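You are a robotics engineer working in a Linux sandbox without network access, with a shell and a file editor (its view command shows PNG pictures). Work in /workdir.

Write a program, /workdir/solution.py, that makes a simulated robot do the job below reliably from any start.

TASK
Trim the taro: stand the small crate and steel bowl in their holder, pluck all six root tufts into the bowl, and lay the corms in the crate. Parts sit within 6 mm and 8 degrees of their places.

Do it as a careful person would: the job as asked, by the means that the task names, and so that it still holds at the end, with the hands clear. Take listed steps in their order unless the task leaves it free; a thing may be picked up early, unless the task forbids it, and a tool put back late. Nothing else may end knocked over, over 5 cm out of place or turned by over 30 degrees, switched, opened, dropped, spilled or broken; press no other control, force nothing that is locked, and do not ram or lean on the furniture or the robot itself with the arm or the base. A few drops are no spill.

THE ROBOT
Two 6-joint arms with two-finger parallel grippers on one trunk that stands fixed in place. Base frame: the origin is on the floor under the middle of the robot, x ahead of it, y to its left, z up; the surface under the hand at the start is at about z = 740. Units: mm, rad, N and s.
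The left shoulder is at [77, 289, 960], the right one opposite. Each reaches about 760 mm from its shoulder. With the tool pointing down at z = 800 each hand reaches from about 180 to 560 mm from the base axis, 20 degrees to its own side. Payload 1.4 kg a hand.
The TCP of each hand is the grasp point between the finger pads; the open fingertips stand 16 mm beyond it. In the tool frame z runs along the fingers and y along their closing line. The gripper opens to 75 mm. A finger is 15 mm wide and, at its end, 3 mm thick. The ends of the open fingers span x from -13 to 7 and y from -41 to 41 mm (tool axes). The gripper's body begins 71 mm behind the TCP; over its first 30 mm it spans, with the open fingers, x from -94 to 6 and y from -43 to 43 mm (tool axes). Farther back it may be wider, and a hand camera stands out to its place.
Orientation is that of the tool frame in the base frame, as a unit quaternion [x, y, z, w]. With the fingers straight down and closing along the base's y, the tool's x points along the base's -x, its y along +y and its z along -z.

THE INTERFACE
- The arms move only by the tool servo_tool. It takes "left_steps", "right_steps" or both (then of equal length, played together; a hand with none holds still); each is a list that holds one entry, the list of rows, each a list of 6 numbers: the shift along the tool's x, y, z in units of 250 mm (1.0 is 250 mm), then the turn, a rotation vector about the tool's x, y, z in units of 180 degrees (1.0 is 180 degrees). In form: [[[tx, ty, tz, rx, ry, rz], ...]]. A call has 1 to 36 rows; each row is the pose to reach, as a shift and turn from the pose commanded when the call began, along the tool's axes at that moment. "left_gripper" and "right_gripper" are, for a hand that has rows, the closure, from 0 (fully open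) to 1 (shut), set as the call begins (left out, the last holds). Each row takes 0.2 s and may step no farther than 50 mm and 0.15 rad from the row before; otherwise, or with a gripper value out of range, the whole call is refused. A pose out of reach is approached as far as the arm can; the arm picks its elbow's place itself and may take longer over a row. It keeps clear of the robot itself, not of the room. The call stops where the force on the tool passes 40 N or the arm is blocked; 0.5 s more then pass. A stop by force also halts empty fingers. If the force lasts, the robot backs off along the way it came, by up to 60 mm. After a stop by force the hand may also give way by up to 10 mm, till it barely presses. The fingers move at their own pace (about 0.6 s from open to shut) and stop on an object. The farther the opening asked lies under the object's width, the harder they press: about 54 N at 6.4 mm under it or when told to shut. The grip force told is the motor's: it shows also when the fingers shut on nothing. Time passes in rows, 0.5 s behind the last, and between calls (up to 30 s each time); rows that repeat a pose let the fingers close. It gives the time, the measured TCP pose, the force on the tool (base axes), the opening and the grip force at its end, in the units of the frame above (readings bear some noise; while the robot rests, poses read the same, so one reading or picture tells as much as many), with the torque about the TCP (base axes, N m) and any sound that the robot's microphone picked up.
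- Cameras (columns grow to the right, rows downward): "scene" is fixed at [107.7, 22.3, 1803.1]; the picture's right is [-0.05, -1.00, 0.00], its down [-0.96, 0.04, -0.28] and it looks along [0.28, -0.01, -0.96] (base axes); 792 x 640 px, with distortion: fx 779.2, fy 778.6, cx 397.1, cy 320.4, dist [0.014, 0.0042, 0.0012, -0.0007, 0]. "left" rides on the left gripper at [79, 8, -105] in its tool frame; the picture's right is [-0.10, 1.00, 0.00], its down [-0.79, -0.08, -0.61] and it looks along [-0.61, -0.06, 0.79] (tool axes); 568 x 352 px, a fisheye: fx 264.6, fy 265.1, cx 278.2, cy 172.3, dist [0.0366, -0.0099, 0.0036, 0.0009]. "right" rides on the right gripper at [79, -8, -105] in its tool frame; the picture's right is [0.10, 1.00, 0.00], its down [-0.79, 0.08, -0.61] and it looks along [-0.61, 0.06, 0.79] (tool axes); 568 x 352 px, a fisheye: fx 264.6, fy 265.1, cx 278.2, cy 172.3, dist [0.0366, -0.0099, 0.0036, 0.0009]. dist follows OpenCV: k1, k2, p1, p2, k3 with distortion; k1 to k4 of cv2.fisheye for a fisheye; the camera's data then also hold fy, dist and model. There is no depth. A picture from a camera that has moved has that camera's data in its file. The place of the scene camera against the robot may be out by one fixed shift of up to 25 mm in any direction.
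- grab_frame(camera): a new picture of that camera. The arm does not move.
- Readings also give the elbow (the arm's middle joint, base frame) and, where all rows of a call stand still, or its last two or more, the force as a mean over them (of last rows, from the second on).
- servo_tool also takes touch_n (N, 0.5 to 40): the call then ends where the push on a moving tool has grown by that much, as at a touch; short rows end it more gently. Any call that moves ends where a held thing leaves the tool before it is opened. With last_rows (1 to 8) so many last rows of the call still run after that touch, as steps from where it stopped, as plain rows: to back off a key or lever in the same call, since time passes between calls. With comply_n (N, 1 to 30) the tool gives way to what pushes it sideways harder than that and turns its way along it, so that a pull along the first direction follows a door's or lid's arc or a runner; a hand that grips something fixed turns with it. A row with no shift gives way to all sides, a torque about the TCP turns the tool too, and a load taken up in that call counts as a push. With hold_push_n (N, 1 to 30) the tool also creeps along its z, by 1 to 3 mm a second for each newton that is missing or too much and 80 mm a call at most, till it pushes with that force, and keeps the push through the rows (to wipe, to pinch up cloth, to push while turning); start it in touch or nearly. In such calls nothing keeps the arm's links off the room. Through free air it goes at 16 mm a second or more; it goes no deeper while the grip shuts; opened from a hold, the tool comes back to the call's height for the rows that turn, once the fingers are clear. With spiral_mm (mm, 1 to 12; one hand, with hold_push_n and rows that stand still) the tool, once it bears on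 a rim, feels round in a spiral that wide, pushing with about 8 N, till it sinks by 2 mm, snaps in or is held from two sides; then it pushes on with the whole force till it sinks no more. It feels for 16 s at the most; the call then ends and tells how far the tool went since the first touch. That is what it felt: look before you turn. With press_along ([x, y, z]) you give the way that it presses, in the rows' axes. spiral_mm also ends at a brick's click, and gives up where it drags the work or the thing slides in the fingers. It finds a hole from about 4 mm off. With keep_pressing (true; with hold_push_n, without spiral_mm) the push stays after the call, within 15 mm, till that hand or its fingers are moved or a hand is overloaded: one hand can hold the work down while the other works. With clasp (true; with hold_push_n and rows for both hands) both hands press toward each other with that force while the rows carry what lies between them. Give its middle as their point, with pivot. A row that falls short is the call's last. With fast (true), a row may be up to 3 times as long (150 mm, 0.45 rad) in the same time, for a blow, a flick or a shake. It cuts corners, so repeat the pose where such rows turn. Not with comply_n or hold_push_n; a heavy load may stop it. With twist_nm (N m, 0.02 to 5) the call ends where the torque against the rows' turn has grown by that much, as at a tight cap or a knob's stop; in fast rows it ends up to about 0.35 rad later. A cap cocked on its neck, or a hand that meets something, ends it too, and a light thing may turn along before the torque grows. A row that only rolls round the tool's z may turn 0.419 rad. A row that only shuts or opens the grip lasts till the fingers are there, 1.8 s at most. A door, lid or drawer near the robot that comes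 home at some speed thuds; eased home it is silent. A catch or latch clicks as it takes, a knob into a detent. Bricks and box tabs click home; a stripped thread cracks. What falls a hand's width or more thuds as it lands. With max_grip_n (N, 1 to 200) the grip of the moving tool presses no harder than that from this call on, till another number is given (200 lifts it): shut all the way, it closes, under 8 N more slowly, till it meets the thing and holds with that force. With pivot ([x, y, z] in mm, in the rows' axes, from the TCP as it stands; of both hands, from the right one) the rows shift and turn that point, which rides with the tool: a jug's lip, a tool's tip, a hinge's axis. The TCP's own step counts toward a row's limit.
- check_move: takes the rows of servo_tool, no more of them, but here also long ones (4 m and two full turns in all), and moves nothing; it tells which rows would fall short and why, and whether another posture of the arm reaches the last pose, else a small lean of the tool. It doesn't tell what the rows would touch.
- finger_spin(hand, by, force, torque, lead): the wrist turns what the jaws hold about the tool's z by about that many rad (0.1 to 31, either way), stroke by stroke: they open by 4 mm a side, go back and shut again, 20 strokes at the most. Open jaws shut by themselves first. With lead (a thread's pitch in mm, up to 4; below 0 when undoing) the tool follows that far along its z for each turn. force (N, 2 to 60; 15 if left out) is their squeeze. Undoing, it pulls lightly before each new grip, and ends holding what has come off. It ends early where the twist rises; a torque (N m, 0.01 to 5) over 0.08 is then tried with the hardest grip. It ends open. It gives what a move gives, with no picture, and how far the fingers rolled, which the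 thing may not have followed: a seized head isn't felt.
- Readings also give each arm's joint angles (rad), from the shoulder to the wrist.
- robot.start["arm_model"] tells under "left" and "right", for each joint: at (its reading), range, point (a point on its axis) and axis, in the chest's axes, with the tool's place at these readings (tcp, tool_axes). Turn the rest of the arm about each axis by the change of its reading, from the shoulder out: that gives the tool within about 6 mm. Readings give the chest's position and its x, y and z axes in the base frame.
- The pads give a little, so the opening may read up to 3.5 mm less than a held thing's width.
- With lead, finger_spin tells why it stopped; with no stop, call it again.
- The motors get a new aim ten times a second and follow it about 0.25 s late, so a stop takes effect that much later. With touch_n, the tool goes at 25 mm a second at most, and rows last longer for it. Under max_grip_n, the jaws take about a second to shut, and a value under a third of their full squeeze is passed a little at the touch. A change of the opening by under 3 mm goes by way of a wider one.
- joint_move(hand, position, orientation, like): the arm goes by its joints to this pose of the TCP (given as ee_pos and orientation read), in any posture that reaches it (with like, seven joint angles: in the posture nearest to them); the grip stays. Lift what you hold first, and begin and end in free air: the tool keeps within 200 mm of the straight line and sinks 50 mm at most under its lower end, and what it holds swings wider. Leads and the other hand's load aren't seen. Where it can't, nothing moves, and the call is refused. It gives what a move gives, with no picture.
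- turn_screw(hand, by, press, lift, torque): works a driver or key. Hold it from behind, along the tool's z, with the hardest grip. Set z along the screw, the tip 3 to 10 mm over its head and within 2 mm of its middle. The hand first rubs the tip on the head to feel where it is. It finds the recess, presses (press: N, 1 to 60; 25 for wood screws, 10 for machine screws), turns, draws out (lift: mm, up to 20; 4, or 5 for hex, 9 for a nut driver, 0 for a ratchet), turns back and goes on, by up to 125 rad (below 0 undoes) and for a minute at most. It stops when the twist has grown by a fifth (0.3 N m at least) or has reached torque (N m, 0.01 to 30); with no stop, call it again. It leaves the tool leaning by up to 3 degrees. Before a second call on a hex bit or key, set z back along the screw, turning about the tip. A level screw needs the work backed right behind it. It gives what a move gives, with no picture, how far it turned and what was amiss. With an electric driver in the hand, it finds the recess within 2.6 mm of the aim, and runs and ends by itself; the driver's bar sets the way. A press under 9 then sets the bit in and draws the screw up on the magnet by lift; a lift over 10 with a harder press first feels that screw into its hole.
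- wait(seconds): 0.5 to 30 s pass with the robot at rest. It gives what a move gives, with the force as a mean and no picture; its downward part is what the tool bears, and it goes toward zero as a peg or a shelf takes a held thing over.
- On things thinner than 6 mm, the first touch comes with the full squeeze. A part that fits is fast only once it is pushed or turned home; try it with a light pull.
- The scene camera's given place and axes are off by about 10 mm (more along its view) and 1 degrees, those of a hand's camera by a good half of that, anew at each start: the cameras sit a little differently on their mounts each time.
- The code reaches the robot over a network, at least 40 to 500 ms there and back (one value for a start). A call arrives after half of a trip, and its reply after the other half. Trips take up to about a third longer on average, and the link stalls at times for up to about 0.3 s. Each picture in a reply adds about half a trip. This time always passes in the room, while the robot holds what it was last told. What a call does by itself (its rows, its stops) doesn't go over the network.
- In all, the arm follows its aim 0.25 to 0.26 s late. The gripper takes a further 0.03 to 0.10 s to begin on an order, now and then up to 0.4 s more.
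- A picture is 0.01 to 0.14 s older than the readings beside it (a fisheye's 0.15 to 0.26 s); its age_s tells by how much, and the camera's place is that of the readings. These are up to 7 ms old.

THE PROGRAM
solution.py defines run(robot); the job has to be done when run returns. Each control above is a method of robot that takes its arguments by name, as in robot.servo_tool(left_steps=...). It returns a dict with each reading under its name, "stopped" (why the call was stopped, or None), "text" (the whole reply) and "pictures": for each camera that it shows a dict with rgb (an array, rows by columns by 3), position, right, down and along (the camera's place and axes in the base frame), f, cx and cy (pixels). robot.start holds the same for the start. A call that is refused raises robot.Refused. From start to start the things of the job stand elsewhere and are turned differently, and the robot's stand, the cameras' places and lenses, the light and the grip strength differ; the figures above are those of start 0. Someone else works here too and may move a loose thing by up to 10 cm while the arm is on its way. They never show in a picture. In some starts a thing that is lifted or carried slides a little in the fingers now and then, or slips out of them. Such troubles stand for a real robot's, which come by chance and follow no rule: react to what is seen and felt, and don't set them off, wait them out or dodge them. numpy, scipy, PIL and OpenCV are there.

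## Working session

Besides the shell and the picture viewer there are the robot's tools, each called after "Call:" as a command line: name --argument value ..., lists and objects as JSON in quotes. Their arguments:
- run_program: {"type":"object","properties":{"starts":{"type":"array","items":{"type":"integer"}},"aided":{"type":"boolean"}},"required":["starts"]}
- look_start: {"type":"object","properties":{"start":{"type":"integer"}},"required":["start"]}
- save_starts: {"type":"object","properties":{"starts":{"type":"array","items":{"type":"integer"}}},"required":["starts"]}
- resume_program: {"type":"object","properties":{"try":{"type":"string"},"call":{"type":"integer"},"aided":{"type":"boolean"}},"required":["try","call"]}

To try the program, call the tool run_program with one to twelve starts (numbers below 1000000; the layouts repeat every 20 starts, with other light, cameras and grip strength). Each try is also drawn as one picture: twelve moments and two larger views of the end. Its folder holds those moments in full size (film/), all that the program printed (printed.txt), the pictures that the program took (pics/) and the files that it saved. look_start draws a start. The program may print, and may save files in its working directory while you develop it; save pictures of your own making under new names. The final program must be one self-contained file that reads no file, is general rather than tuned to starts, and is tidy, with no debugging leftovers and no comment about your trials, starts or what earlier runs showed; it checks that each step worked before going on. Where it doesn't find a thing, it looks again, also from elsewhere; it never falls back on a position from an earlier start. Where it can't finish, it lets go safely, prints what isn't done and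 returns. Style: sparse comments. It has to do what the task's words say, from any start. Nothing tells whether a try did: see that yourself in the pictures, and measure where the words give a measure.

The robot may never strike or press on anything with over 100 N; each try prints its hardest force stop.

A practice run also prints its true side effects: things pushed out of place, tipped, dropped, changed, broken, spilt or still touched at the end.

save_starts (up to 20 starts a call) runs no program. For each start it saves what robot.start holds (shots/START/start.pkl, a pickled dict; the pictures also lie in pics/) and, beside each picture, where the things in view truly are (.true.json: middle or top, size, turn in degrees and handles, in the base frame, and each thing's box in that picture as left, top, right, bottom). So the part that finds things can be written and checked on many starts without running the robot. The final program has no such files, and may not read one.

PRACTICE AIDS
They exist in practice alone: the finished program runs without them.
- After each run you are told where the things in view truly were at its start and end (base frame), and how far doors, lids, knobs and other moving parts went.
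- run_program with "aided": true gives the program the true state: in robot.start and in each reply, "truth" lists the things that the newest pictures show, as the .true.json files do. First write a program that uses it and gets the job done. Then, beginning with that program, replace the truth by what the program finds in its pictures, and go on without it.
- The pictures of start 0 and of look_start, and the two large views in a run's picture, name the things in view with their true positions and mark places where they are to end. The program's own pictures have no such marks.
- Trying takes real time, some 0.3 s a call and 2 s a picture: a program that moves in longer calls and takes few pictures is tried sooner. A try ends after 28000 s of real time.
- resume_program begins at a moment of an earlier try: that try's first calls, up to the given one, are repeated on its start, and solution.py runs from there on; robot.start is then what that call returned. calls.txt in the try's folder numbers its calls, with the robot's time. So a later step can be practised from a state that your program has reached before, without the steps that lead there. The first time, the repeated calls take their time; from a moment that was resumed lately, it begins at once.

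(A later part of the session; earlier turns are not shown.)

```bash
cd /workdir && cat src/6_job.py
```

```text
# ---------------------------------------------------------------- grips

def tool_turns(hand, p):
    """A spread of tool poses at a point."""
    swing, tilt, roll = combos(np.linspace(-1.2, 1.2, 5), np.linspace(-0.3, 1.05, 10), np.linspace(-2, 2, 15))
    return pointing(p, bearing(hand, p) + swing, tilt, roll)


def tuft_grips(thing):
    """Grips on a loose tuft, or on a corm's tuft along its root and across the corm's short axis."""
    at = apply(thing.T, thing.tuft) if isinstance(thing, Corm) else thing.at
    G = tool_turns("right", at) @ shift(3, 0, -4)
    if isinstance(thing, Tuft):
        return G, 2 * lean(G) ** 2
    out, closing = unit(at - thing.at), G[:, :3, 1]
    fingers = apply(inv(thing.T) @ G, finger_points(24, (16, 3, -13)).reshape(-1, 3))
    free = Corm(thing.T).distance(fingers.reshape(-1, 3)).reshape(len(G), -1).min(1) + 3
    cost = 2 * (1 + G[:, :3, 2] @ out) + 8 * (closing @ out) ** 2 + (closing @ thing.T[:3, 0]) ** 2 + 3 * closing[:, 2] ** 2
    return G, np.where(free > 0, cost + 2 * np.exp(-np.abs(free) / 2), np.inf)


def corm_grips(hand, corm):
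    """Grips across a corm's short axis."""
    G = tool_turns(hand, corm.at)
    closing = G[:, :3, 1]
    askew = np.abs(closing @ corm.T[:3, 0])
    G = shift(0, 0, 2 + 16 * np.abs(closing[:, 2])) @ G @ shift(3, 0, -1)
    return G, np.where(askew < 0.5, 10 * askew ** 2 + lean(G) ** 2 + 6 * closing[:, 2] ** 2, np.inf)


def wall_grips(thing):
    """Grips on the wall of the crate or the bowl, in its own frame."""
    tilts = np.linspace(-1.2, 1.2, 13)
    if isinstance(thing, Bowl):
        around, tilt, flip = combos(np.linspace(0, 2 * np.pi, 24, endpoint=False), tilts, [0, np.pi])
        rim = rz(around) @ shift(BOWL_RIM - 1.5, 0, BOWL_HEIGHT) @ ry(np.arctan2(BOWL_RIM - BOWL_FOOT, BOWL_HEIGHT))
        return rim @ pointing([0, 0, -11], np.pi / 2, tilt, flip), tilt ** 2
    side, along, tilt, flip = combos(np.arange(4), np.linspace(-1, 1, 7), tilts, [0, np.pi])
    out, along = (CRATE[side % 2] - CRATE_WALL) / 2, along * (CRATE[1 - side % 2] / 2 - 28)
    G = rz(side * np.pi / 2) @ pointing(np.c_[out, along, np.full(len(out), CRATE[2] - 14)], np.pi / 2, tilt, flip)
    return G, tilt ** 2 + (along / 55) ** 2 + out / 60


def cost_of_reach(hand, p):
    return np.maximum(norm((p - shoulder(hand))[..., :2]) - 470, 0) / 60


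class Handling(Motion):
    """Takes things and puts them down, looking before each grip."""

    def refit(self, thing, views):
        """Updates a thing's pose from close views; raises a Setback if the last doesn't show it there."""
        for seen in [views[-1:]] + [views] * (len(views) > 1):
            if isinstance(thing, Tuft):
                at, share = fit_tuft(seen, thing.at)
                T = shift(at)
            elif isinstance(thing, Corm):
                T, share = fit_corm(seen, thing.T)
            else:
                T, share = fit_vessel(seen, thing, thing.T, free=thing.at[2] > TABLE_Z + 2.5)
            note('  refit',thing.name,len(seen),'share %.2f'%share,T[:3,3]-thing.at) #dev
            if share < 0.35 or norm(T[:3, 3] - thing.at) > 25:
                raise Setback(f"the {thing.name} is not where it was")
        thing.T = T
        if isinstance(thing, Corm) and not thing.bare:
            score = find_tuft(views, thing)
            note('  tuft score %.2f'%score) #dev
        check(self, thing, views[-1]) #dev

    def rate_grips(self, hand, thing, G, cost, gap, later=()):
        tool = gripper_spheres(hand, gap)
        stages = [(G, tool), (G @ shift(0, 0, -45), tool), (shift(0, 0, 20) @ G, tool)] + [(T, tool) for T in later]
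        skip = [thing] if isinstance(thing, (Corm, Tuft)) else []
        return self.plan.rate(hand, stages, cost, skip)

    def take(self, hand, thing, choose, gap, widths, anchor):
        """Grips a thing at the pose that `choose` gives and lifts it; `anchor` gives the point that the grip follows."""
        self.park(OTHER[hand])
        first = self.look(hand, anchor(), 170 + thing.reach * 0.8, apply(choose(), [79, 0, -150]))
        self.refit(thing, [first])
        G = choose()
        before, turned = anchor(), heading(thing.T)
        self.go(hand, G @ shift(0, 0, -45), gap, 15, rest=1)
        self.refit(thing, [first, self.snap(hand)])
        G = shift(anchor()) @ rz(wrap(heading(thing.T) - turned) * isinstance(thing, Crate)) @ shift(-before) @ G
        if norm(untwist(inv(self.tool(hand)) @ G)[:2]) > 5:
            self.slide({hand: G @ shift(0, 0, -38)})
        self.slide({hand: G})
        if self.settle(hand, G) > 5:
            raise Setback(f"something keeps the fingers from the {thing.name}")
        T = self.tool(hand)
        self.shut(hand, thing, inv(T) @ thing.T, widths)
        self.plan.things.remove(thing)
        self.slide({hand: shift(0, 0, 20) @ T})

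    def shut(self, hand, thing, hold, widths):
        gap = self.grip(hand, 0)
        note('  shut',hand,thing.name,gap) #dev
        if not widths[0] < gap < widths[1]:
            self.grip(hand, widths[1] + 12)
            raise Setback(f"the grip on the {thing.name} failed")
        self.arm[hand].carry(thing, hold)

    def release(self, hand, back=35):
        """Opens a little and draws the hand back; the load stays where it is."""
        arm = self.arm[hand]
        thing, T = arm.load, self.tool(hand)
        thing.T = self.held(hand)
        arm.carry(None)
        self.grip(hand, arm.gap + (9 if isinstance(thing, Corm) else 20))
        self.slide({hand: T @ shift(0, 0, -back)}, rest=1)
        return thing

    def free_spots(self, radius, spacing):
        """Points of the table with that much room around them, and the room beyond it."""
        x, y = combos(np.arange(-200, 250, spacing), np.arange(-560, 561, spacing))
        P = apply(self.cal.holder(), np.c_[x, y, np.zeros(len(x))])
        around = np.vstack([circle(r, 8, 12) for r in np.linspace(radius - 20, 0, 4)])
        room = self.plan.distance(P[:, None] + around).min(1) - 20
        good = (room > 0) & (P[:, 0] > 195 + radius) & (x > radius - 240)
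        return P[good], room[good]

    def corm_places(self, hand, corm, hold, gap, P, cost):
        """Tool poses that lay a held corm with its middle at one of the points P, and their costs."""
        turns = tool_turns(hand, P.mean(0))
        turns[:, :3, 3] = 0
        lying = turns @ hold
        awkward = 12 * lying[:, 2, 0] ** 2 + 2 * turns[:, 2, 1] ** 2 + 0.5 * lean(turns) ** 2
        if corm.tuft is not None:
            awkward += 10 * (1 - unit(lying[:, :3, :3] @ corm.tuft)[:, 2])
        if self.crate.holds(P[0]):
            awkward += 2.5 * (lying[:, :3, 0] @ self.crate.T[:3, 0]) ** 2
        i, j = combos(np.arange(len(P)), np.argsort(awkward)[:330])
        G = shift(P[i] - lying[j, :3, 3]) @ turns[j]
        opened = gripper_spheres(hand, gap + 9)
        loaded = np.vstack([gripper_spheres(hand, gap), moved(hold, corm.spheres)])
        stages = [(G, opened), (shift(0, 0, 7) @ G, loaded), (shift(0, 0, 30) @ G, loaded), (G @ shift(0, 0, -35), opened)]
        return G, self.plan.rate(hand, stages, cost[i] + awkward[j])

    def lay(self, hand, P, cost):
        """Lays the held corm at one of the points P and looks where it comes to rest."""
        arm = self.arm[hand]
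        G, cost = self.corm_places(hand, arm.load, arm.hold, arm.gap, P, cost)
        G = G[cheapest(cost, "lay the corm at")]
        note('  lay',hand,'cost %.1f'%cost.min(),apply(inv(self.cal.holder()),(G@arm.hold)[:3,3]),'lean %.0f'%np.degrees(lean(G))) #dev
        self.park(OTHER[hand])
        self.go(hand, shift(0, 0, 30) @ G, margin=15)
        self.settle(hand, shift(0, 0, 30) @ G, 3.0)
        self.slide({hand: G}, 10)
        corm = self.release(hand)
        self.plan.things.append(corm)
        return corm

    def lay_aside(self, hand, later=None):
        """Lays the held corm on a free spot of the table, best one that both hands or else the hand `later` reach."""
        P, room = self.free_spots(45, 22)
        cost = cost_of_reach(hand, P) + np.minimum(cost_of_reach(OTHER[hand], P), 3) + 3 * np.exp(-room / 12)
        cost += norm(P - self.tool(hand)[:3, 3]) / 300 + (3 * cost_of_reach(later, P) if later else 0)
        best = np.argsort(cost)[:30]
        corm = self.lay(hand, P[best] + UP * (CORM_SHORT - 1), cost[best])
        corm.T = shift(*corm.at[:2], TABLE_Z + CORM_SHORT - 2) @ rz(heading(corm.T))
        corm.tuft = None if corm.tuft is None else UP * TUFT_OUT
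        self.refit(corm, [self.snap(hand)])

    def take_corm(self, hand, corm):
        def choose():
            G, cost = corm_grips(hand, corm)
            return G[cheapest(self.rate_grips(hand, corm, G, cost, 68), "grip the corm at")]

        self.take(hand, corm, choose, 68, Corm.widths, lambda: corm.at)

    def corm_grip_cost(self, hand, corm):
        return self.rate_grips(hand, corm, *corm_grips(hand, corm), 68).min()

    def set_down(self, hand, T):
        """Lowers the held crate or bowl onto the pose T and lets go."""
        arm = self.arm[hand]
        G = T @ inv(arm.hold)
        self.slide({hand: G}, 6)
        arm.weight = 0.0
        self.slide({hand: shift(0, 0, -3) @ G}, 6)
        note('  down',untwist(inv(T)@self.held(hand))) #dev
        thing = self.release(hand, 45)
        thing.T = T
        self.plan.things.append(thing)

    def stand_aside(self, hand):
        """Stands the held crate or bowl on a free spot of the table within easy reach."""
        arm = self.arm[hand]
        P, room = self.free_spots(arm.load.reach - 20, 30)
        cost = cost_of_reach(hand, P) + 2 * np.exp(-room / 15) + norm(P - self.held(hand)[:3, 3]) / 150
        i, yaw = combos(np.argsort(cost)[:40], np.linspace(0, 2 * np.pi, 24, endpoint=False))
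        T = shift(P[i]) @ rz(yaw)
        G = T @ inv(arm.hold)
        stages = [(shift(0, 0, 20) @ G, arm.spheres()), (G, gripper_spheres(hand, 30)), (G @ shift(0, 0, -45), gripper_spheres(hand, 30))]
        best = cheapest(self.plan.rate(hand, stages, cost[i]), f"stand the {arm.load.name} at")
        self.go(hand, stages[0][0][best])
        self.set_down(hand, T[best])


# ---------------------------------------------------------------- the job

class Job(Handling):
    def __init__(self, robot):
        super().__init__(robot)
        self.crate = self.bowl = self.card = None
        self.seated, self.tufts_in_bowl, self.corms_laid = set(), 0, 0

    def seat_of(self, thing):
        return self.cal.holder() @ shift(thing.place)

    @property
    def corms(self):
        return self.plan.of_kind(Corm)

    def survey(self, views):
        """Finds all things anew, looking from more places while some are missing."""
        extra = [("left", [430, 400]), ("right", [430, -400]), ("left", [330, 60]), ("right", [330, -60]),
                 ("left", [680, 380]), ("right", [680, -380])]
        if Crate in self.seated:
            views = views + [self.look_into(self.crate)]
        while True:
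            try:
                self.note_things(Survey(views, self.cal.holder()))
                if len(self.corms) >= CORM_COUNT or not extra:
                    return
            except Setback:
                if not extra:
                    raise
            for hand, (x, y) in extra[:2]:
                views = views + [self.look(hand, np.array([x, y, TABLE_Z]), 300)]
                self.park(hand)
            extra = extra[2:]

    def note_things(self, survey):
        self.card = self.card or survey.card()
        survey.leave_out(self.card)
        self.crate, self.bowl = survey.crate(), survey.bowl()
        for thing in (self.crate, self.bowl):
            if type(thing) in self.seated and norm((thing.at - self.seat_of(thing)[:3, 3])[:2]) < 12:
                thing.T = self.seat_of(thing)
            else:
                self.seated.discard(type(thing))
        found = survey.produce(self.crate, self.bowl)
        for corm in (thing for thing in found if isinstance(thing, Corm)):
            corm.bare = self.tufts_in_bowl >= CORM_COUNT or any(old.bare and norm(old.at - corm.at) < 15 for old in self.corms)
            corm.tuft = None if corm.bare else corm.tuft
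        self.plan.things[2:] = [self.card, self.crate, self.bowl] + found
        note('survey',[(t.name,t.at.round().tolist(),getattr(t,'tuft',None) is not None,getattr(t,'bare',0)) for t in self.plan.things[3:]]) #dev

    def look_into(self, thing):
        hand = min(SIDE, key=lambda hand: cost_of_reach(hand, thing.at) - 0.5 * (self.tool(hand)[2, 3] < 950))
        self.park(OTHER[hand])
        view = self.look(hand, thing.at + 25 * UP, 250, steepness=8)
        self.cal.locate(view, learn=False)
        return view

    def seat(self, thing):
        """Stands the crate or the bowl in its place of the holder, with the other hand's camera watching."""
        hand, seat = thing.hand, self.seat_of(thing)
        arm, watcher = self.arm[hand], OTHER[hand]
        seats = seat @ rz(np.linspace(0, 2 * np.pi, 2 if isinstance(thing, Crate) else 24, endpoint=False))
        grips, awkward = wall_grips(thing)
        goal = None

        def choose():
            nonlocal goal
            near = np.argsort(np.where(ik(hand, thing.T @ grips, self.plan.offset[hand])[1] > 0, awkward, np.inf))[:300]
            i, j = combos(near, np.arange(len(seats)))
            G, H = thing.T @ grips[i], seats[j] @ grips[i]
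            far = 0.2 * norm(ik(hand, G)[0] - ik(hand, H)[0])
            cost = self.rate_grips(hand, thing, G, awkward[i] + far, 36, [H, shift(0, 0, 24) @ H, H @ shift(0, 0, -45)])
            goal = seats[j[cost.argmin()]] if np.isfinite(cost).any() else None
            if goal is None:
                cost = self.rate_grips(hand, thing, G, awkward[i], 36)
            note('  wall grip',thing.name,'cost %.1f'%cost.min(),goal is not None,'lean %.0f'%np.degrees(lean(G[cost.argmin()]))) #dev
            return G[cheapest(cost, f"grip the {thing.name} at")]

        self.take(hand, thing, choose, 36, thing.widths, lambda: apply(thing.T, 40 * UP))
        if goal is None:
            self.stand_aside(hand)
            return
        hover = shift(0, 0, RIM_HEIGHT + 4) @ goal
        self.go(hand, hover @ inv(arm.hold))
        for attempt in range(4):
            self.settle(hand, hover @ inv(arm.hold), 2.0, 130)
            views = [self.snap(watcher) if attempt else self.look(watcher, apply(goal, 40 * UP), 280, steepness=1), self.snap(hand)]
            for view in views:
                self.cal.locate(view)
            T, share = fit_vessel(views, thing, self.held(hand), free=True)
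            note('  hover share %.2f'%share,'change',untwist(inv(self.held(hand))@T),'off',untwist(inv(hover)@T)) #dev
            thing.T = T; check(self, thing, views[-1]) #dev
            if share < 0.3:
                raise Setback(f"the {thing.name} has shifted in the fingers")
            arm.hold = inv(self.tool(hand)) @ T
            miss = untwist(inv(hover) @ T)
            if norm(miss[:2]) + 100 * abs(miss[5]) < 2.5:
                break
        self.set_down(hand, goal)
        views = [self.snap(watcher), self.look(hand, apply(goal, 40 * UP), 270)]
        self.park(watcher)
        if not self.is_seated(thing, views):
            raise Setback(f"the {thing.name} does not sit in its place")

    def is_seated(self, thing, views):
        for view in views:
            self.cal.locate(view)
        thing.T, share = fit_vessel(views, thing, thing.T, free=True)
        miss = untwist(inv(self.seat_of(thing)) @ thing.T)
        askew = abs(wrap(heading(thing.T) - heading(self.cal.holder()), np.pi)) * isinstance(thing, Crate)
        note('  seated? share %.2f'%share,miss[:3],'lean %.1f askew %.1f'%(np.degrees(lean(thing.T)),np.degrees(askew))) #dev
        check(self, thing, views[-1]) #dev
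        if share > 0.3 and norm(miss[:2]) < 5 and miss[2] < 3.5 and lean(thing.T) < 0.04 and askew < 0.08:
            self.seated.add(type(thing))
        return type(thing) in self.seated

    def take_tuft(self, thing):
        """Lifts a loose tuft, or a corm by its tuft."""
        def anchor():
            if isinstance(thing, Corm) and thing.tuft is None:
                raise Setback("the corm's tuft is out of sight")
            return apply(thing.T, thing.tuft) if isinstance(thing, Corm) else thing.at

        def choose():
            anchor()
            G, cost = tuft_grips(thing)
            return G[cheapest(self.rate_grips("right", thing, G, cost, 48), "grip the tuft at")]

        self.take("right", thing, choose, 48, Tuft.widths, anchor)

    def meeting(self):
        """A pose for the right hand with its corm, and the left hand's grip in the corm's frame."""
        right = self.arm["right"]
        out = unit(right.load.tuft)
        across = unit(np.cross(out, [1.0, 0, 0]))
        roll, pitch, flip = combos([-0.5, -0.25, 0, 0.25, 0.5], [-0.6, -0.3, 0, 0.3, 0.6], [0, np.pi])
        grips = pose(np.zeros(3), np.column_stack([np.cross(across, out), across, out])) @ rx(roll) @ ry(pitch) @ rz(flip) @ shift(3, 0, 0)
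        opened, closed = gripper_spheres("left", OPEN), gripper_spheres("right", right.gap)
        free = np.array([(cdist(apply(G, opened[:, :3]), closed[:, :3]) - opened[:, 3:] - closed[:, 3]).min() for G in right.hold @ grips])
        awkward = np.where(free > 10, 3 * roll ** 2 + 3 * pitch ** 2, np.inf)
        x, y, z, azimuth, tilt, spin = combos([280, 340, 400, 460], [-80, 0, 80], [30, 60, 95, 135], np.linspace(0.4, 1.9, 4),
                                              np.linspace(0.4, 1.5, 4), np.linspace(-2, 2, 9))
        T = pointing(np.c_[x, y, z + TABLE_Z + 75], azimuth, tilt, spin)
        below = (T @ right.hold)[:, :3, 3]
        cost = z / 60 + sum(1.5 * (norm((below - thing.at)[:, :2]) < thing.reach) for thing in (self.crate, self.bowl))
        reach = np.max([ik("left", T @ right.hold @ G, self.plan.offset["left"])[1] for G in grips[np.isfinite(awkward)]] + [0 * x], 0)
        cost = self.plan.rate("right", [(T, right.spheres() + [0, 0, 0, 5]), (T @ shift(0, 0, -45), closed)],
                              np.where(reach > 0.08, cost, np.inf), enough=200)
        i, j = combos(np.argsort(cost)[:300], np.arange(len(grips)))
        G = T[i] @ right.hold @ grips[j]
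        cost = self.plan.rate("left", [(G, opened + [0, 0, 0, 8]), (G @ shift(0, 0, -55), opened + [0, 0, 0, 8])], cost[i] + awkward[j], enough=10)
        best = cheapest(cost, "bring the hands together at")
        note('  meet cost %.1f'%cost[best],T[i[best],:3,3],azimuth[i[best]],tilt[i[best]],spin[i[best]],roll[j[best]],pitch[j[best]],ik('left',G[best])[0]) #dev
        return T[i[best]], grips[j[best]]

    def pluck(self, corm):
        """The right hand lifts a corm by its tuft, the left takes the corm, and they draw apart."""
        left, right = self.arm["left"], self.arm["right"]
        self.take_tuft(corm)
        T, grip = self.meeting()
        self.go("right", T)
        self.go("left", self.held("right") @ grip @ shift(0, 0, -55), OPEN, 15, rest=1)
        T, share = fit_corm([self.snap("left"), self.snap("right")], self.held("right"), held=True)
        note('  held share %.2f'%share,untwist(inv(self.held('right'))@T)) #dev
        corm.T = T; check(self, corm, VIEWS[-1]) #dev
        if share < 0.25:
            raise Setback("the corm does not hang where it should")
        right.hold, G = inv(self.tool("right")) @ T, T @ grip
        self.slide({"left": G})
        if self.settle("left", G, 2.5) > 6:
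            raise Setback("something keeps the fingers from the corm")
        self.shut("left", Corm(T), inv(self.tool("left")) @ T, Corm.widths)
        start = {hand: self.tool(hand) for hand in SIDE}
        out = T[:3, :3] @ unit(corm.tuft)
        for pull in (50, 80):
            self.slide({"right": shift(0.6 * pull * out) @ start["right"], "left": shift(-0.4 * pull * out) @ start["left"]}, 5)
            parted = norm(self.held("right")[:3, 3] - self.held("left")[:3, 3])
            note('  parted %.0f'%parted) #dev
            if parted > 25:
                break
        else:
            raise Setback("the tuft does not come off")
        left.load.bare = True
        right.carry(Tuft(T), right.hold @ shift(corm.tuft))
        self.drop_tuft()
        self.lay_aside("left")

    def drop_tuft(self):
        """Lets the held tuft go, low in the bowl."""
        arm = self.arm["right"]
        spot = circle(22, count=CORM_COUNT)[self.tufts_in_bowl % CORM_COUNT]
        P = apply(self.seat_of(self.bowl), np.array([[*(spot[:2] * share), z] for share in (1, 0.5, 0) for z in (42, 55, 70)]))
        turns = tool_turns("right", self.bowl.at)
        turns[:, :3, 3] = 0
        i, j = combos(np.arange(len(P)), np.arange(len(turns)))
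        G = shift(P[i] - (turns @ arm.hold)[j, :3, 3]) @ turns[j]
        cost = (i % 3) + (i // 3) * 0.5 + lean(G) ** 2 + 4 * G[:, 2, 1] ** 2 + 0.3 * norm(ik("right", G)[0] - self.joints("right"))
        opened = gripper_spheres("right", 46) + [0, 0, 0, 4]
        cost = self.plan.rate("right", [(G, opened), (shift(0, 0, 40) @ G, opened), (G @ shift(0, 0, -35), opened)], cost)
        G = G[cheapest(cost, "reach the bowl at")]
        self.go("right", shift(0, 0, 40) @ G)
        self.slide({"right": G})
        self.release("right")
        self.tufts_in_bowl += 1
        note('  tuft dropped',self.tufts_in_bowl,'cost %.1f'%cost.min()) #dev

    def trim(self, corm):
        """Takes the next step toward this corm's being bare."""
        if corm.tuft is None:
            hand = min(SIDE, key=lambda hand: cost_of_reach(hand, corm.at))
            self.park(OTHER[hand])
            first = self.look(hand, corm.at, 200)
            self.refit(corm, [first, self.look(hand, corm.at, 200, first.eye)])
            corm.bare = corm.tuft is None
        elif np.isfinite(self.rate_grips("right", corm, *tuft_grips(corm), 48)).any():
            self.pluck(corm)
        else:
            hand = min(SIDE, key=lambda hand: self.corm_grip_cost(hand, corm))
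            self.take_corm(hand, corm)
            self.lay_aside(hand, "right")

    def crate_spots(self):
        """Points in the crate for the next corm and their costs: the empty cells first, the far row before the near."""
        x, y, z = combos(np.linspace(-45, 45, 7), np.linspace(-77, 77, 15), [0, 12, 40])
        P = apply(self.crate.T, np.c_[x, y, z + CRATE_FLOOR + CORM_SHORT - 1])
        cells = apply(self.cal.holder() @ shift(FRAME_AT), np.c_[CELLS, np.zeros(len(CELLS))])[:, :2]
        order = 1.5 * (CELLS[:, 0] < 0)
        for corm in self.corms:
            if self.crate.holds(corm.at):
                order[np.argmin(norm(cells - corm.at[:2]) + 20 * order)] += 8
        cost = (cdist(P[:, :2], cells) / 8 + order).min(1) + z / 8
        cost[self.plan.distance(P + 7 * UP) < CORM_SHORT + 1] = np.inf
        best = np.argsort(cost)[:45]
        return P[best], cost[best]

    def crate_next(self, corms):
        """Lays one of the corms in the crate, or brings one within reach of the hand that can."""
        P, spot_cost = self.crate_spots()
        grip = {(hand, corm): self.corm_grip_cost(hand, corm) for hand in SIDE for corm in corms}
        place = {hand: self.corm_places(hand, Corm(np.eye(4)), shift(-3, 0, 2), 44, P, spot_cost)[1].min() for hand in SIDE}
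        hand, corm = min(grip, key=lambda k: grip[k] + min(place[k[0]], 50) - 0.5 * min(grip[OTHER[k[0]], k[1]], 10))
        note('crate next',hand,corm.at,'grip %.1f'%grip[hand,corm],place) #dev
        self.take_corm(hand, corm)
        if place[hand] > place[OTHER[hand]] + 8:
            self.lay_aside(hand, OTHER[hand])
            return
        self.lay(hand, P, spot_cost)
        view = self.look(hand, self.crate.at + 25 * UP, 250, steepness=8)
        self.cal.locate(view, learn=False)
        survey = Survey([view], self.cal.holder())
        survey.allowed &= self.crate.holds(survey.cells)
        expected = [corm for corm in self.corms if self.crate.holds(corm.at)]
        seen = [thing for thing in survey.produce(self.crate, self.bowl) if isinstance(thing, Corm)]
        note('  in crate',len(seen),'of',len(expected)) #dev
        if len(seen) == len(expected):
            self.plan.things = [thing for thing in self.plan.things if thing not in expected] + seen
            for corm in seen:
                corm.bare, corm.tuft = True, None
                check(self, corm, view) #dev

    def next_step(self):
        """Does the next thing that is left; False once there is none."""
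        for thing in (self.crate, self.bowl):
            if type(thing) not in self.seated:
                note('SEAT',thing.name) #dev
                self.seat(thing)
                return True
        loose, untrimmed = self.plan.of_kind(Tuft), [corm for corm in self.corms if not corm.bare]
        outside = [corm for corm in self.corms if not self.crate.holds(corm.at)]
        note('STEP',len(loose),len(untrimmed),len(outside)) #dev
        if loose and self.tufts_in_bowl < CORM_COUNT:
            self.take_tuft(loose[0])
            self.drop_tuft()
        elif untrimmed:
            self.trim(min(untrimmed, key=lambda corm: abs(corm.at[1]) + 100 * self.plan.whim * self.plan.random.random()))
        elif outside:
            self.crate_next(outside)
        else:
            return False
        return True

    def clear_hands(self):
        """Puts down what the hands hold and parks them."""
        left, right = self.arm["left"], self.arm["right"]
        if isinstance(left.load, Corm) and isinstance(right.load, Corm):
            self.release("left", 55)
        for hand, arm in self.arm.items():
            if not arm.load and self.plan.floor == TABLE_Z and self.tool(hand)[2, 3] < 950:
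                self.slide({hand: self.tool(hand) @ shift(0, 0, -30)})
        for arm in sorted((right, left), key=lambda arm: arm.load is not None):
            if isinstance(arm.load, Tuft):
                self.drop_tuft()
            elif isinstance(arm.load, Corm):
                self.lay_aside(arm.hand)
            elif arm.load:
                self.stand_aside(arm.hand)
            self.park(arm.hand)

    def left_to_do(self):
        inside = sum(bool(self.crate.holds(corm.at)) for corm in self.corms)
        return ([f"the {kind.name} is not in the holder" for kind in (Crate, Bowl) if kind not in self.seated]
                + [f"{self.tufts_in_bowl} tufts are known to be in the bowl"] * (self.tufts_in_bowl < CORM_COUNT)
                + [f"{inside} corms are seen in the crate"] * (inside < CORM_COUNT))

    def work(self):
        """Works till a fresh look at the table shows nothing left to do."""
        idle = False
        for _ in range(16):
            try:
                self.clear_hands()
                self.survey(self.sweep() if self.cal.table_edge else self.calibrate())
                idle = True
                for _ in range(40):
                    if not self.next_step():
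                        break
                    idle, self.plan.whim = False, 0.0
                if idle:
                    break
            except Setback as setback:
                print("Setback:", setback)
                note('SETBACK',setback) #dev
                self.plan.whim += 0.7
        self.clear_hands()


def run(robot):
    job = Job(robot)
    job.work()
    print("; ".join(job.left_to_do()) or "Done.")
```

```bash
cd /workdir && cat src/2_view.py
```

```text
# ---------------------------------------------------------------- pictures

def nominal_mount(hand):
    s = SIDE[hand]
    right, along = unit([-0.098 * s, 0.995, 0.0]), unit([-0.608, -0.06 * s, 0.7915])
    down = unit(np.cross(along, right))
    return pose([79, 8 * s, -105], np.column_stack([np.cross(down, along), down, along]))


def sample(image, uv):
    flat = np.asarray(uv, np.float32).reshape(-1, 2)
    padded = np.pad(flat, ((0, -len(flat) % 512 + 512), (0, 0))).reshape(-1, 512, 2)
    return cv2.remap(image, padded, None, cv2.INTER_LINEAR).ravel()[:len(flat)].reshape(uv.shape[:-1])


def blur(image, sigma):
    return cv2.GaussianBlur(np.asarray(image, np.float32), (0, 0), sigma)


class View:
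    """A picture of a hand's fisheye camera; T is the camera's pose."""

    def __init__(self, picture, hand, posture, gap, gain):
        self.hand, self.posture, self.gap = hand, posture, gap
        self.rgb = np.ascontiguousarray(picture["rgb"])
        self.f = np.array([picture["f"], picture.get("fy", picture["f"])], float)
        self.c = np.array([picture["cx"], picture["cy"]], float)
        self.k = np.asarray(picture["dist"], float)
        self.T = np.eye(4)
        self.clear = np.ones(self.rgb.shape[:2], np.float32)
        self.develop(gain)

    def develop(self, gain):
        red, green, blue = cv2.split(blur(self.rgb * gain, 0.7))
        self.blue, self.grey, self.chroma = blue, (red + green + blue) / 3, blue - red
        self.blueness = self.chroma / (blue + red + 20)
        self.lip = self.chroma - self.grey
        self.brown = ((self.blueness < -0.12) & (red > 1.08 * green) & (red < 2.2 * green)).astype(np.float32)

    @cached_property
    def roots(self):
        """From 0 to 1, how much each pixel looks like a tuft: brownish and full of fine detail."""
        light, disc = np.log(blur(self.rgb[..., :2].mean(-1), 0.5) + 12), cv2.getStructuringElement(cv2.MORPH_ELLIPSE, (5, 5))
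        detail = blur(cv2.morphologyEx(light, cv2.MORPH_CLOSE, disc) - cv2.morphologyEx(light, cv2.MORPH_OPEN, disc), 1.0)
        return np.clip((detail - 0.06) / 0.12, 0, 1) * np.clip(3 * blur(self.brown, 2.0), 0, 1)

    def pixels(self, P):
        r = np.hypot(P[..., 0], P[..., 1]) + 1e-9
        t = np.arctan2(r, P[..., 2])
        s, k = np.minimum(t * t, 2.0), self.k
        t = t * (1 + s * (k[0] + s * (k[1] + s * (k[2] + s * k[3]))))
        return P[..., :2] * (t / r)[..., None] * self.f + self.c

    def project(self, P):
        return self.pixels((np.asarray(P, float) - self.eye) @ self.T[:3, :3])

    def rays(self, uv):
        want = (np.asarray(uv, float) - self.c) / self.f
        m = want
        for _ in range(5):
            t = norm(m)[..., None] + 1e-9
            d = np.concatenate([m * np.sin(t) / t, np.cos(t)], -1)
            m = m + want - (self.pixels(d) - self.c) / self.f
        return d @ self.T[:3, :3].T

    def on_plane(self, uv, z):
        d = self.rays(uv)
        return self.eye + d * ((z - self.eye[2]) / np.minimum(d[..., 2], -1e-3))[..., None]

    @property
    def eye(self):
        return self.T[:3, 3]

    def scale(self, p):
        """Pixels per millimetre at a point."""
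        return self.f[0] / norm(np.asarray(p) - self.eye)

    def shows(self, p, radius):
        """Share of a ball that the picture shows."""
        a = np.linspace(0, 2 * np.pi, 12, endpoint=False)
        ring = np.c_[np.cos(a), np.sin(a)] * radius * self.scale(p)
        return sample(self.clear, self.project(p) + np.vstack([ring, ring / 2])).mean()

    def mask_robot(self, mount, centres, radii):
        """Marks the lens's rim, the own gripper and the given spheres as hidden."""
        rows, columns = np.indices(self.grey.shape)
        clear = (np.hypot(columns - self.c[0], rows - self.c[1]) < 1.1 * self.f[0]).astype(np.uint8)
        body = np.column_stack(combos([-94, 8], np.linspace(-45, 45, 7), [-66, -110]))
        slices = [f for z in ((16, 3), (3, -13), (-13, -32), (-32, -45, -58, -68)) for f in finger_points(self.gap, z)]
        for part in slices + [body]:
            uv = self.pixels(apply(inv(mount), part)).round().astype(np.int32)
            cv2.fillConvexPoly(clear, cv2.convexHull(uv), 0)
        for uv, r, d in zip(self.project(centres), radii + 5, norm(centres - self.eye)):
            if d > r and np.abs(uv).max() < 900:
                cv2.circle(clear, (int(uv[0]), int(uv[1])), int(1.1 * self.f[0] * np.arcsin(r / d)), 0, -1)
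        self.clear = cv2.erode(clear, np.ones((5, 5), np.uint8)).astype(np.float32)


def steel_on_table(view, side):
    inner = (side(view.blueness, -2) + side(view.blueness, -3)) / 2
    outer = (side(view.blueness, 2) + side(view.blueness, 3)) / 2
    fits = (np.abs(inner) < 0.16) & (outer - inner > 0.15) & (outer > 0.12) & (side(view.grey, -3) > 70)
    return view.chroma, 8, fits & (side(view.clear, -3) * side(view.clear, 3) > 0.99)


def finger_on_light(view, side):
    inner, outer = side(view.blue, -2), side(view.blue, 3)
    return view.blue, 15, (inner < 115) & (outer > 115) & (outer - inner > 50)


def find_edges(view, uv, normals, reach, kind):
    """Searches along normals for edges of a kind; gives their offsets in pixels and where it found one."""
    steps = np.arange(-reach - 4, reach + 5)
    at = uv[:, None] + steps[None, :, None] * normals[:, None]
    profiles = {}

    def side(image, offset):
        if id(image) not in profiles:
            profiles[id(image)] = sample(image, at)
        return profiles[id(image)][:, 4 + offset:len(steps) - 4 + offset]

    signal, least, fits = kind(view, side)
    slope = {o: side(signal, o + 1) - side(signal, o - 1) for o in range(-2, 3)}
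    peak = fits & (slope[0] >= slope[-1]) & (slope[0] >= slope[1])
    score = np.where(peak, slope[0] * (1 - 0.3 * np.abs(steps[4:-4]) / reach), 0)
    rows, best = np.arange(len(uv)), score.argmax(1)
    weights = np.maximum([slope[o][rows, best] for o in slope], 0) + 1e-6
    return steps[best + 4] + np.arange(-2, 3) @ weights / weights.sum(0), score[rows, best] > least


def match_outline(view, T, outline, reach, kind):
    """Model points (placed by T in the camera's frame) that have an edge near, with those edges."""
    P, along, outward = outline
    uv = view.pixels(apply(T, P))
    normals = unit(view.pixels(apply(T, P + along)) - uv)[:, ::-1] * [-1, 1]
    normals *= np.sign(((view.pixels(apply(T, P + outward)) - uv) * normals).sum(1))[:, None]
    offsets, found = find_edges(view, uv, normals, reach, kind)
    return P[found], (uv + offsets[:, None] * normals)[found], normals[found], (sample(view.clear, uv) > 0.5).sum()


def fit_outline(views, place, outline, kind, cov, reaches):
    """Fits x (a small shift and turn, and the edges' bias in pixels) to the edges in some views.

    place(view, x) is the model's pose in the camera's frame, outline(view, T) its edge points.
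    Gives x, the share of the outline that lies on edges, and the weighted equations [J | r].
    """
    x, prior = np.zeros(7), np.linalg.inv(cov)
    nudges = np.diag([0.1, 0.1, 0.1, 1e-3, 1e-3, 1e-3, 0.1])
    for reach in reaches:
        matches = [match_outline(v, place(v, x), outline(v, place(v, x)), reach, kind) for v in views]

        def misfit(x):
            return np.concatenate([((v.pixels(apply(place(v, x), P)) - edges) * normals).sum(1) + x[6]
                                   for v, (P, edges, normals, _) in zip(views, matches)])

        for tolerance in np.array([1.0, 0.7, 0.5, 0.5]) * max(reach / 3, 0.8):
            r = misfit(x)
            J = np.column_stack([(misfit(x + d) - r) / d.max() for d in nudges])
            w = 1 / (1 + (r / tolerance) ** 2) / (2.5 * tolerance)
            A = J * w[:, None]
            x = x - np.linalg.solve(A.T @ A + prior, A.T @ (r * w) + prior @ x)
    r = misfit(x)
    return x, (np.abs(r) < 1.5).sum() / max(sum(m[3] for m in matches), 30), np.c_[A, r * w]


def spread(shift_mm, turn_rad, bias=0.4):
    return np.diag(np.r_[np.broadcast_to(shift_mm, 3), np.broadcast_to(turn_rad, 3), bias] ** 2)


def segment(a, b, outward, spacing=5.0):
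    a, b = np.asarray(a, float), np.asarray(b, float)
    P = np.linspace(a, b, int(norm(b - a) / spacing) + 2)[1:-1]
    return np.array([P, np.tile(unit(b - a), (len(P), 1)), np.tile(outward, (len(P), 1))])


def box_outline(size, eye):
    """Silhouette of a box that stands on its origin."""
    middle, parts = UP * size[2] / 2, [np.zeros((3, 0, 3))]
    for i, j, k in ((0, 1, 2), (1, 2, 0), (2, 0, 1)):
        for a, b in itertools.product(np.outer([-1, 1], np.eye(3)[i]), np.outer([-1, 1], np.eye(3)[j])):
            edge, half = middle + (a + b) * size / 2, np.eye(3)[k] * size / 2
            if ((eye - edge) @ a) * ((eye - edge) @ b) < 0:
                parts.append(segment(edge - half, edge + half, unit(a + b)))
    return np.concatenate(parts, 1)


def finger_outline(view, _):
    parts = []
    for s in (-1, 1):
        z = np.arange(13, -43, -3.0)
        front, back, thick = finger_edges(z)
        draft = np.interp(-z, [-5, 10, 25, 45], [0, 0.7, 1.65, 2.25])
        for P, outward in ((np.c_[front, s * (view.gap / 2 + thick), z], s), (np.c_[back, s * (view.gap / 2 + draft), z], -s)):
            if outward == s or view.gap > 20:
                parts.append([P, unit(np.gradient(P, axis=0)), np.tile([0, outward, 0], (len(P), 1))])
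        parts.append(np.tile(np.array([[7.5, s * (view.gap / 2 + 0.8), 16], [0, 1, 0], [1, 0, 0]])[:, None], (1, 3, 1)))
    return np.concatenate(parts, 1)


class Plan:
    """Maps of the table, seen from above and merged over several views."""
    CELL = 5.0

    def __init__(self, views):
        self.views, self.sights = views, {}
        self.x, self.y = np.meshgrid(np.arange(130, 1000, self.CELL), np.arange(-850, 850, self.CELL), indexing="ij")

    def layer(self, z, feature, known=lambda view: view.clear):
        """Mean of a feature on the plane at height z, steep views counting most; zero where none shows it."""
        total, weight = 0.0, 0.02
        for view in self.views:
            if (view, z) not in self.sights:
                P = np.dstack([self.x, self.y, np.full_like(self.x, z)])
                self.sights[view, z] = view.project(P).astype(np.float32), ((view.eye[2] - z) / norm(P - view.eye)).clip(0, 1) ** 3
            uv, steep = self.sights[view, z]
            w = sample(known(view), uv) * steep
            total, weight = total + w * sample(np.asarray(feature(view), np.float32), uv), weight + w
        return (total / weight).astype(np.float32)

    def score(self, layer, points, yaw):
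        """Mean of a layer over a pattern of points, for each place of the pattern."""
        cells = (apply(rz(yaw), points)[:, :2] / self.CELL).round().astype(int)
        r = np.abs(cells).max()
        kernel = np.zeros((2 * r + 1, 2 * r + 1), np.float32)
        np.add.at(kernel, tuple((cells + r).T), 1 / len(cells))
        return cv2.filter2D(layer, -1, kernel, borderType=cv2.BORDER_CONSTANT)

    def best(self, terms, yaws, allowed=True):
        """Pose on the table with the highest mean score over terms of (layer, points)."""
        found = []
        for yaw in yaws:
            score = np.where(allowed, sum(self.score(*term, yaw) for term in terms) / len(terms), -1)
            cell = np.unravel_index(score.argmax(), score.shape)
            found.append((score[cell], shift(self.x[cell], self.y[cell], TABLE_Z) @ rz(yaw)))
        return max(found, key=lambda f: f[0])


def rectangle(size, grow=0.0, z=0.0):
    a, b = size[0] / 2 + grow, size[1] / 2 + grow
    corners = [[a, b, z], [-a, b, z], [-a, -b, z], [a, -b, z]]
    return np.vstack([np.linspace(p, q, int(norm(np.subtract(q, p)) / 7), endpoint=False)
                      for p, q in zip(corners, corners[1:] + corners[:1])])


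def circle(radius, z=0.0, count=48):
    a = np.linspace(0, 2 * np.pi, count, endpoint=False)
    return np.c_[radius * np.cos(a), radius * np.sin(a), np.full(count, z)]


def is_table(view):
    return (view.blueness > 0.13) & (view.blue > 60)


def is_steel(view):
    return (np.abs(view.blueness + 0.02) < 0.14) & (view.grey > 60)


def signed(mask):
    return 2.0 * mask - 1


# ---------------------------------------------------------------- calibration

class Calibration:
    """Learns from views of the holder where it stands and how each arm differs from its readings.

    An arm's terms: its base's pose, joint offsets, camera mount, backlash, sag and edge bias.
    """
    MEAN = np.r_[np.zeros(18), -0.0028, np.full(5, -0.0008), 0, 0.001, 0.001, 0.009, 0.012, 0, 0]
    SIGMA = np.r_[[10] * 3, [0.02] * 3, [0.05] * 6, [2.5] * 3, [0.006] * 3, [0.0007] * 6,
                  0.001, 0.001, 0.003, 0.005, 0.005, 0.005, 0.4]
    TERMS = {"left": slice(3, 34), "right": slice(34, 65)}
    NOISE = spread(0.7, 0.0018, 0.1)

    def __init__(self):
        self.mean = np.r_[np.zeros(3), self.MEAN, self.MEAN]
        self.sigma = np.r_[30, 30, 0.1, self.SIGMA, self.SIGMA]
        self.x, self.cov = self.mean.copy(), np.diag(self.sigma ** 2)
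        self.mount = {hand: nominal_mount(hand) for hand in SIDE}
        self.gain = {hand: np.ones(3) for hand in SIDE}
        self.holder_guess, self.table_edge, self.sightings = None, None, []

    def holder(self, x=None):
        x = self.x if x is None else x
        return self.holder_guess @ shift(x[0], x[1], 0) @ rz(x[2])

    def camera(self, hand, posture, x=None):
        p = (self.x if x is None else x)[self.TERMS[hand]]
        q, push, torque = posture
        base = shift(shoulder(hand)) @ twist(p[:6]) @ shift(-shoulder(hand))
        return base @ fk(hand, q + p[6:12] + p[18:24] * push + p[24:30] * torque) @ self.mount[hand] @ twist(p[12:18])

    def tool(self, hand, posture):
        return self.camera(hand, posture) @ inv(self.mount[hand])

    def offset(self, hand, q, push=0.0):
        """What the joints must read beyond q for the tool to truly stand at fk(q)."""
        offset, torque = np.zeros(6), gravity_torque(hand, q)
        T = goal = fk(hand, q)
        for _ in range(4):
            T = T @ inv(self.tool(hand, (ik(hand, T)[0], push, torque))) @ goal
            offset = ik(hand, T)[0] - q
        return offset

    def fit_fingers(self, hand, views):
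        nominal = nominal_mount(hand)
        x, share, _ = fit_outline(views, lambda v, x: inv(nominal @ twist(x)), finger_outline, finger_on_light,
                                  spread([3, 3, 7], 0.009, 0.3), (22, 14, 8, 5, 3, 3))
        self.mount[hand] = nominal @ twist(x)
        return share

    def find_holder(self, views):
        plan = Plan(views)
        steel = plan.layer(TABLE_Z, lambda v: 1.0 * is_steel(v) - is_table(v))
        inside = np.vstack([rectangle(PLATE, -g) for g in (20, 40, 60)])
        score, T = plan.best([(steel, inside), (-steel, rectangle(PLATE, 20))], np.radians(np.arange(-30, 31, 3)))
        if score > 0.4:
            self.holder_guess = T
        return score > 0.4

    def balance(self, hand, views):
        """Sets the camera's colours so that the holder looks grey."""
        colours = []
        for view in views:
            uv = view.project(apply(self.holder(), rectangle(PLATE, -55)))
            steel = sample(view.clear * is_steel(view), uv) > 0.9
            colours += list(np.column_stack([sample(c, uv) for c in cv2.split(blur(view.rgb, 1))])[steel])
        if len(colours) > 30:
            self.gain[hand] = 1 / np.median(colours / np.mean(colours, 1, keepdims=True), 0)

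    def landmarks(self, _, T):
        parts = [box_outline(PLATE, inv(T)[:3, 3])]
        if self.table_edge is not None:
            parts.append(segment(*self.table_edge, [1.0, 0, 0], 12.0))
        return np.concatenate(parts, 1)

    def find_table_edge(self, views):
        """Adds the table's near edge, where its steel trim meets the top, to the landmarks."""
        points = []
        for view in views:
            T = inv(view.T) @ self.holder()
            for x in range(-340, -170, 40):
                edges = match_outline(view, T, segment([x, -500, 0], [x, 500, 0], [1.0, 0, 0], 20), 25, steel_on_table)[1]
                points.append(apply(inv(self.holder()), view.on_plane(edges, TABLE_Z)))
        x, y, _ = np.vstack(points).T
        near = np.abs(x - np.median(x)) < 10
        if near.sum() > 100:
            a, b = least_squares(lambda p: p[0] + p[1] * y[near] - x[near], [np.median(x), 0], loss="cauchy", f_scale=0.5).x
            self.table_edge = [a - 550 * b, -550, 0], [a + 550 * b, 550, 0]

    def deviation(self, hand, posture, seen, x):
        T = inv(seen) @ inv(self.holder(x)) @ self.camera(hand, posture, x)
        return np.r_[untwist(T), x[self.TERMS[hand]][-1]]

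    def linearise(self, hand, posture, seen):
        at, J = self.deviation(hand, posture, seen, self.x), np.zeros((7, len(self.x)))
        for i in [0, 1, 2, *range(len(self.x))[self.TERMS[hand]]]:
            step = np.eye(len(self.x))[i] * 1e-4
            J[:, i] = (self.deviation(hand, posture, seen, self.x + step) - at) / 1e-4
        return J, at - J @ self.x

    def locate(self, view, learn=True):
        """Sets the view's pose from its posture and the landmarks in it."""
        hand = view.hand
        guess = inv(self.holder()) @ self.camera(hand, view.posture)
        J, _ = self.linearise(hand, view.posture, guess)
        cov = J @ self.cov @ J.T + self.NOISE * 2
        blur_px = np.sqrt(np.trace(cov[3:6, 3:6])) * view.f[0] + np.sqrt(np.trace(cov[:3, :3]))
        reaches = [r for r in (36, 24, 14, 8) if r < 2.5 * blur_px] + [5, 3, 3]
        x, share, equations = fit_outline([view], lambda v, x: inv(guess @ twist(x)), self.landmarks,
                                          steel_on_table, cov, reaches)
        view.T = self.holder() @ guess @ twist(x)
        if learn and len(equations) > 40:
            R = np.linalg.qr(equations, mode="r")[:7]
            A, c = R[:, :7], R[:, 7] - R[:, 6] * x[6]
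            white = np.linalg.inv(np.linalg.cholesky(np.eye(7) + A @ self.NOISE @ A.T))
            self.sightings.append({"at": (hand, view.posture, guess @ twist(x)), "A": white @ A, "c": white @ c})
            self.solve()
        return share

    def solve(self):
        for _ in range(3):
            H = np.diag(self.sigma ** -2.0)
            g = H @ self.mean
            for s in self.sightings:
                if "J" not in s or len(self.sightings) <= 16:
                    J, at = self.linearise(*s["at"])
                    s["J"], s["r"] = s["A"] @ J, s["A"] @ at + s["c"]
                misfit = ((s["J"] @ self.x + s["r"]) ** 2).sum()
                w = 1 / (1 + misfit / 40) if s.setdefault("rounds", 0) else 1.0
                s["rounds"] += 1
                H, g = H + w * s["J"].T @ s["J"], g - w * s["J"].T @ s["r"]
            self.cov = np.linalg.inv(H)
            self.x = self.cov @ g

    def pin_holder(self):
        self.mean[:3], self.sigma[:3] = self.x[:3], [0.01, 0.01, 1e-4]
```

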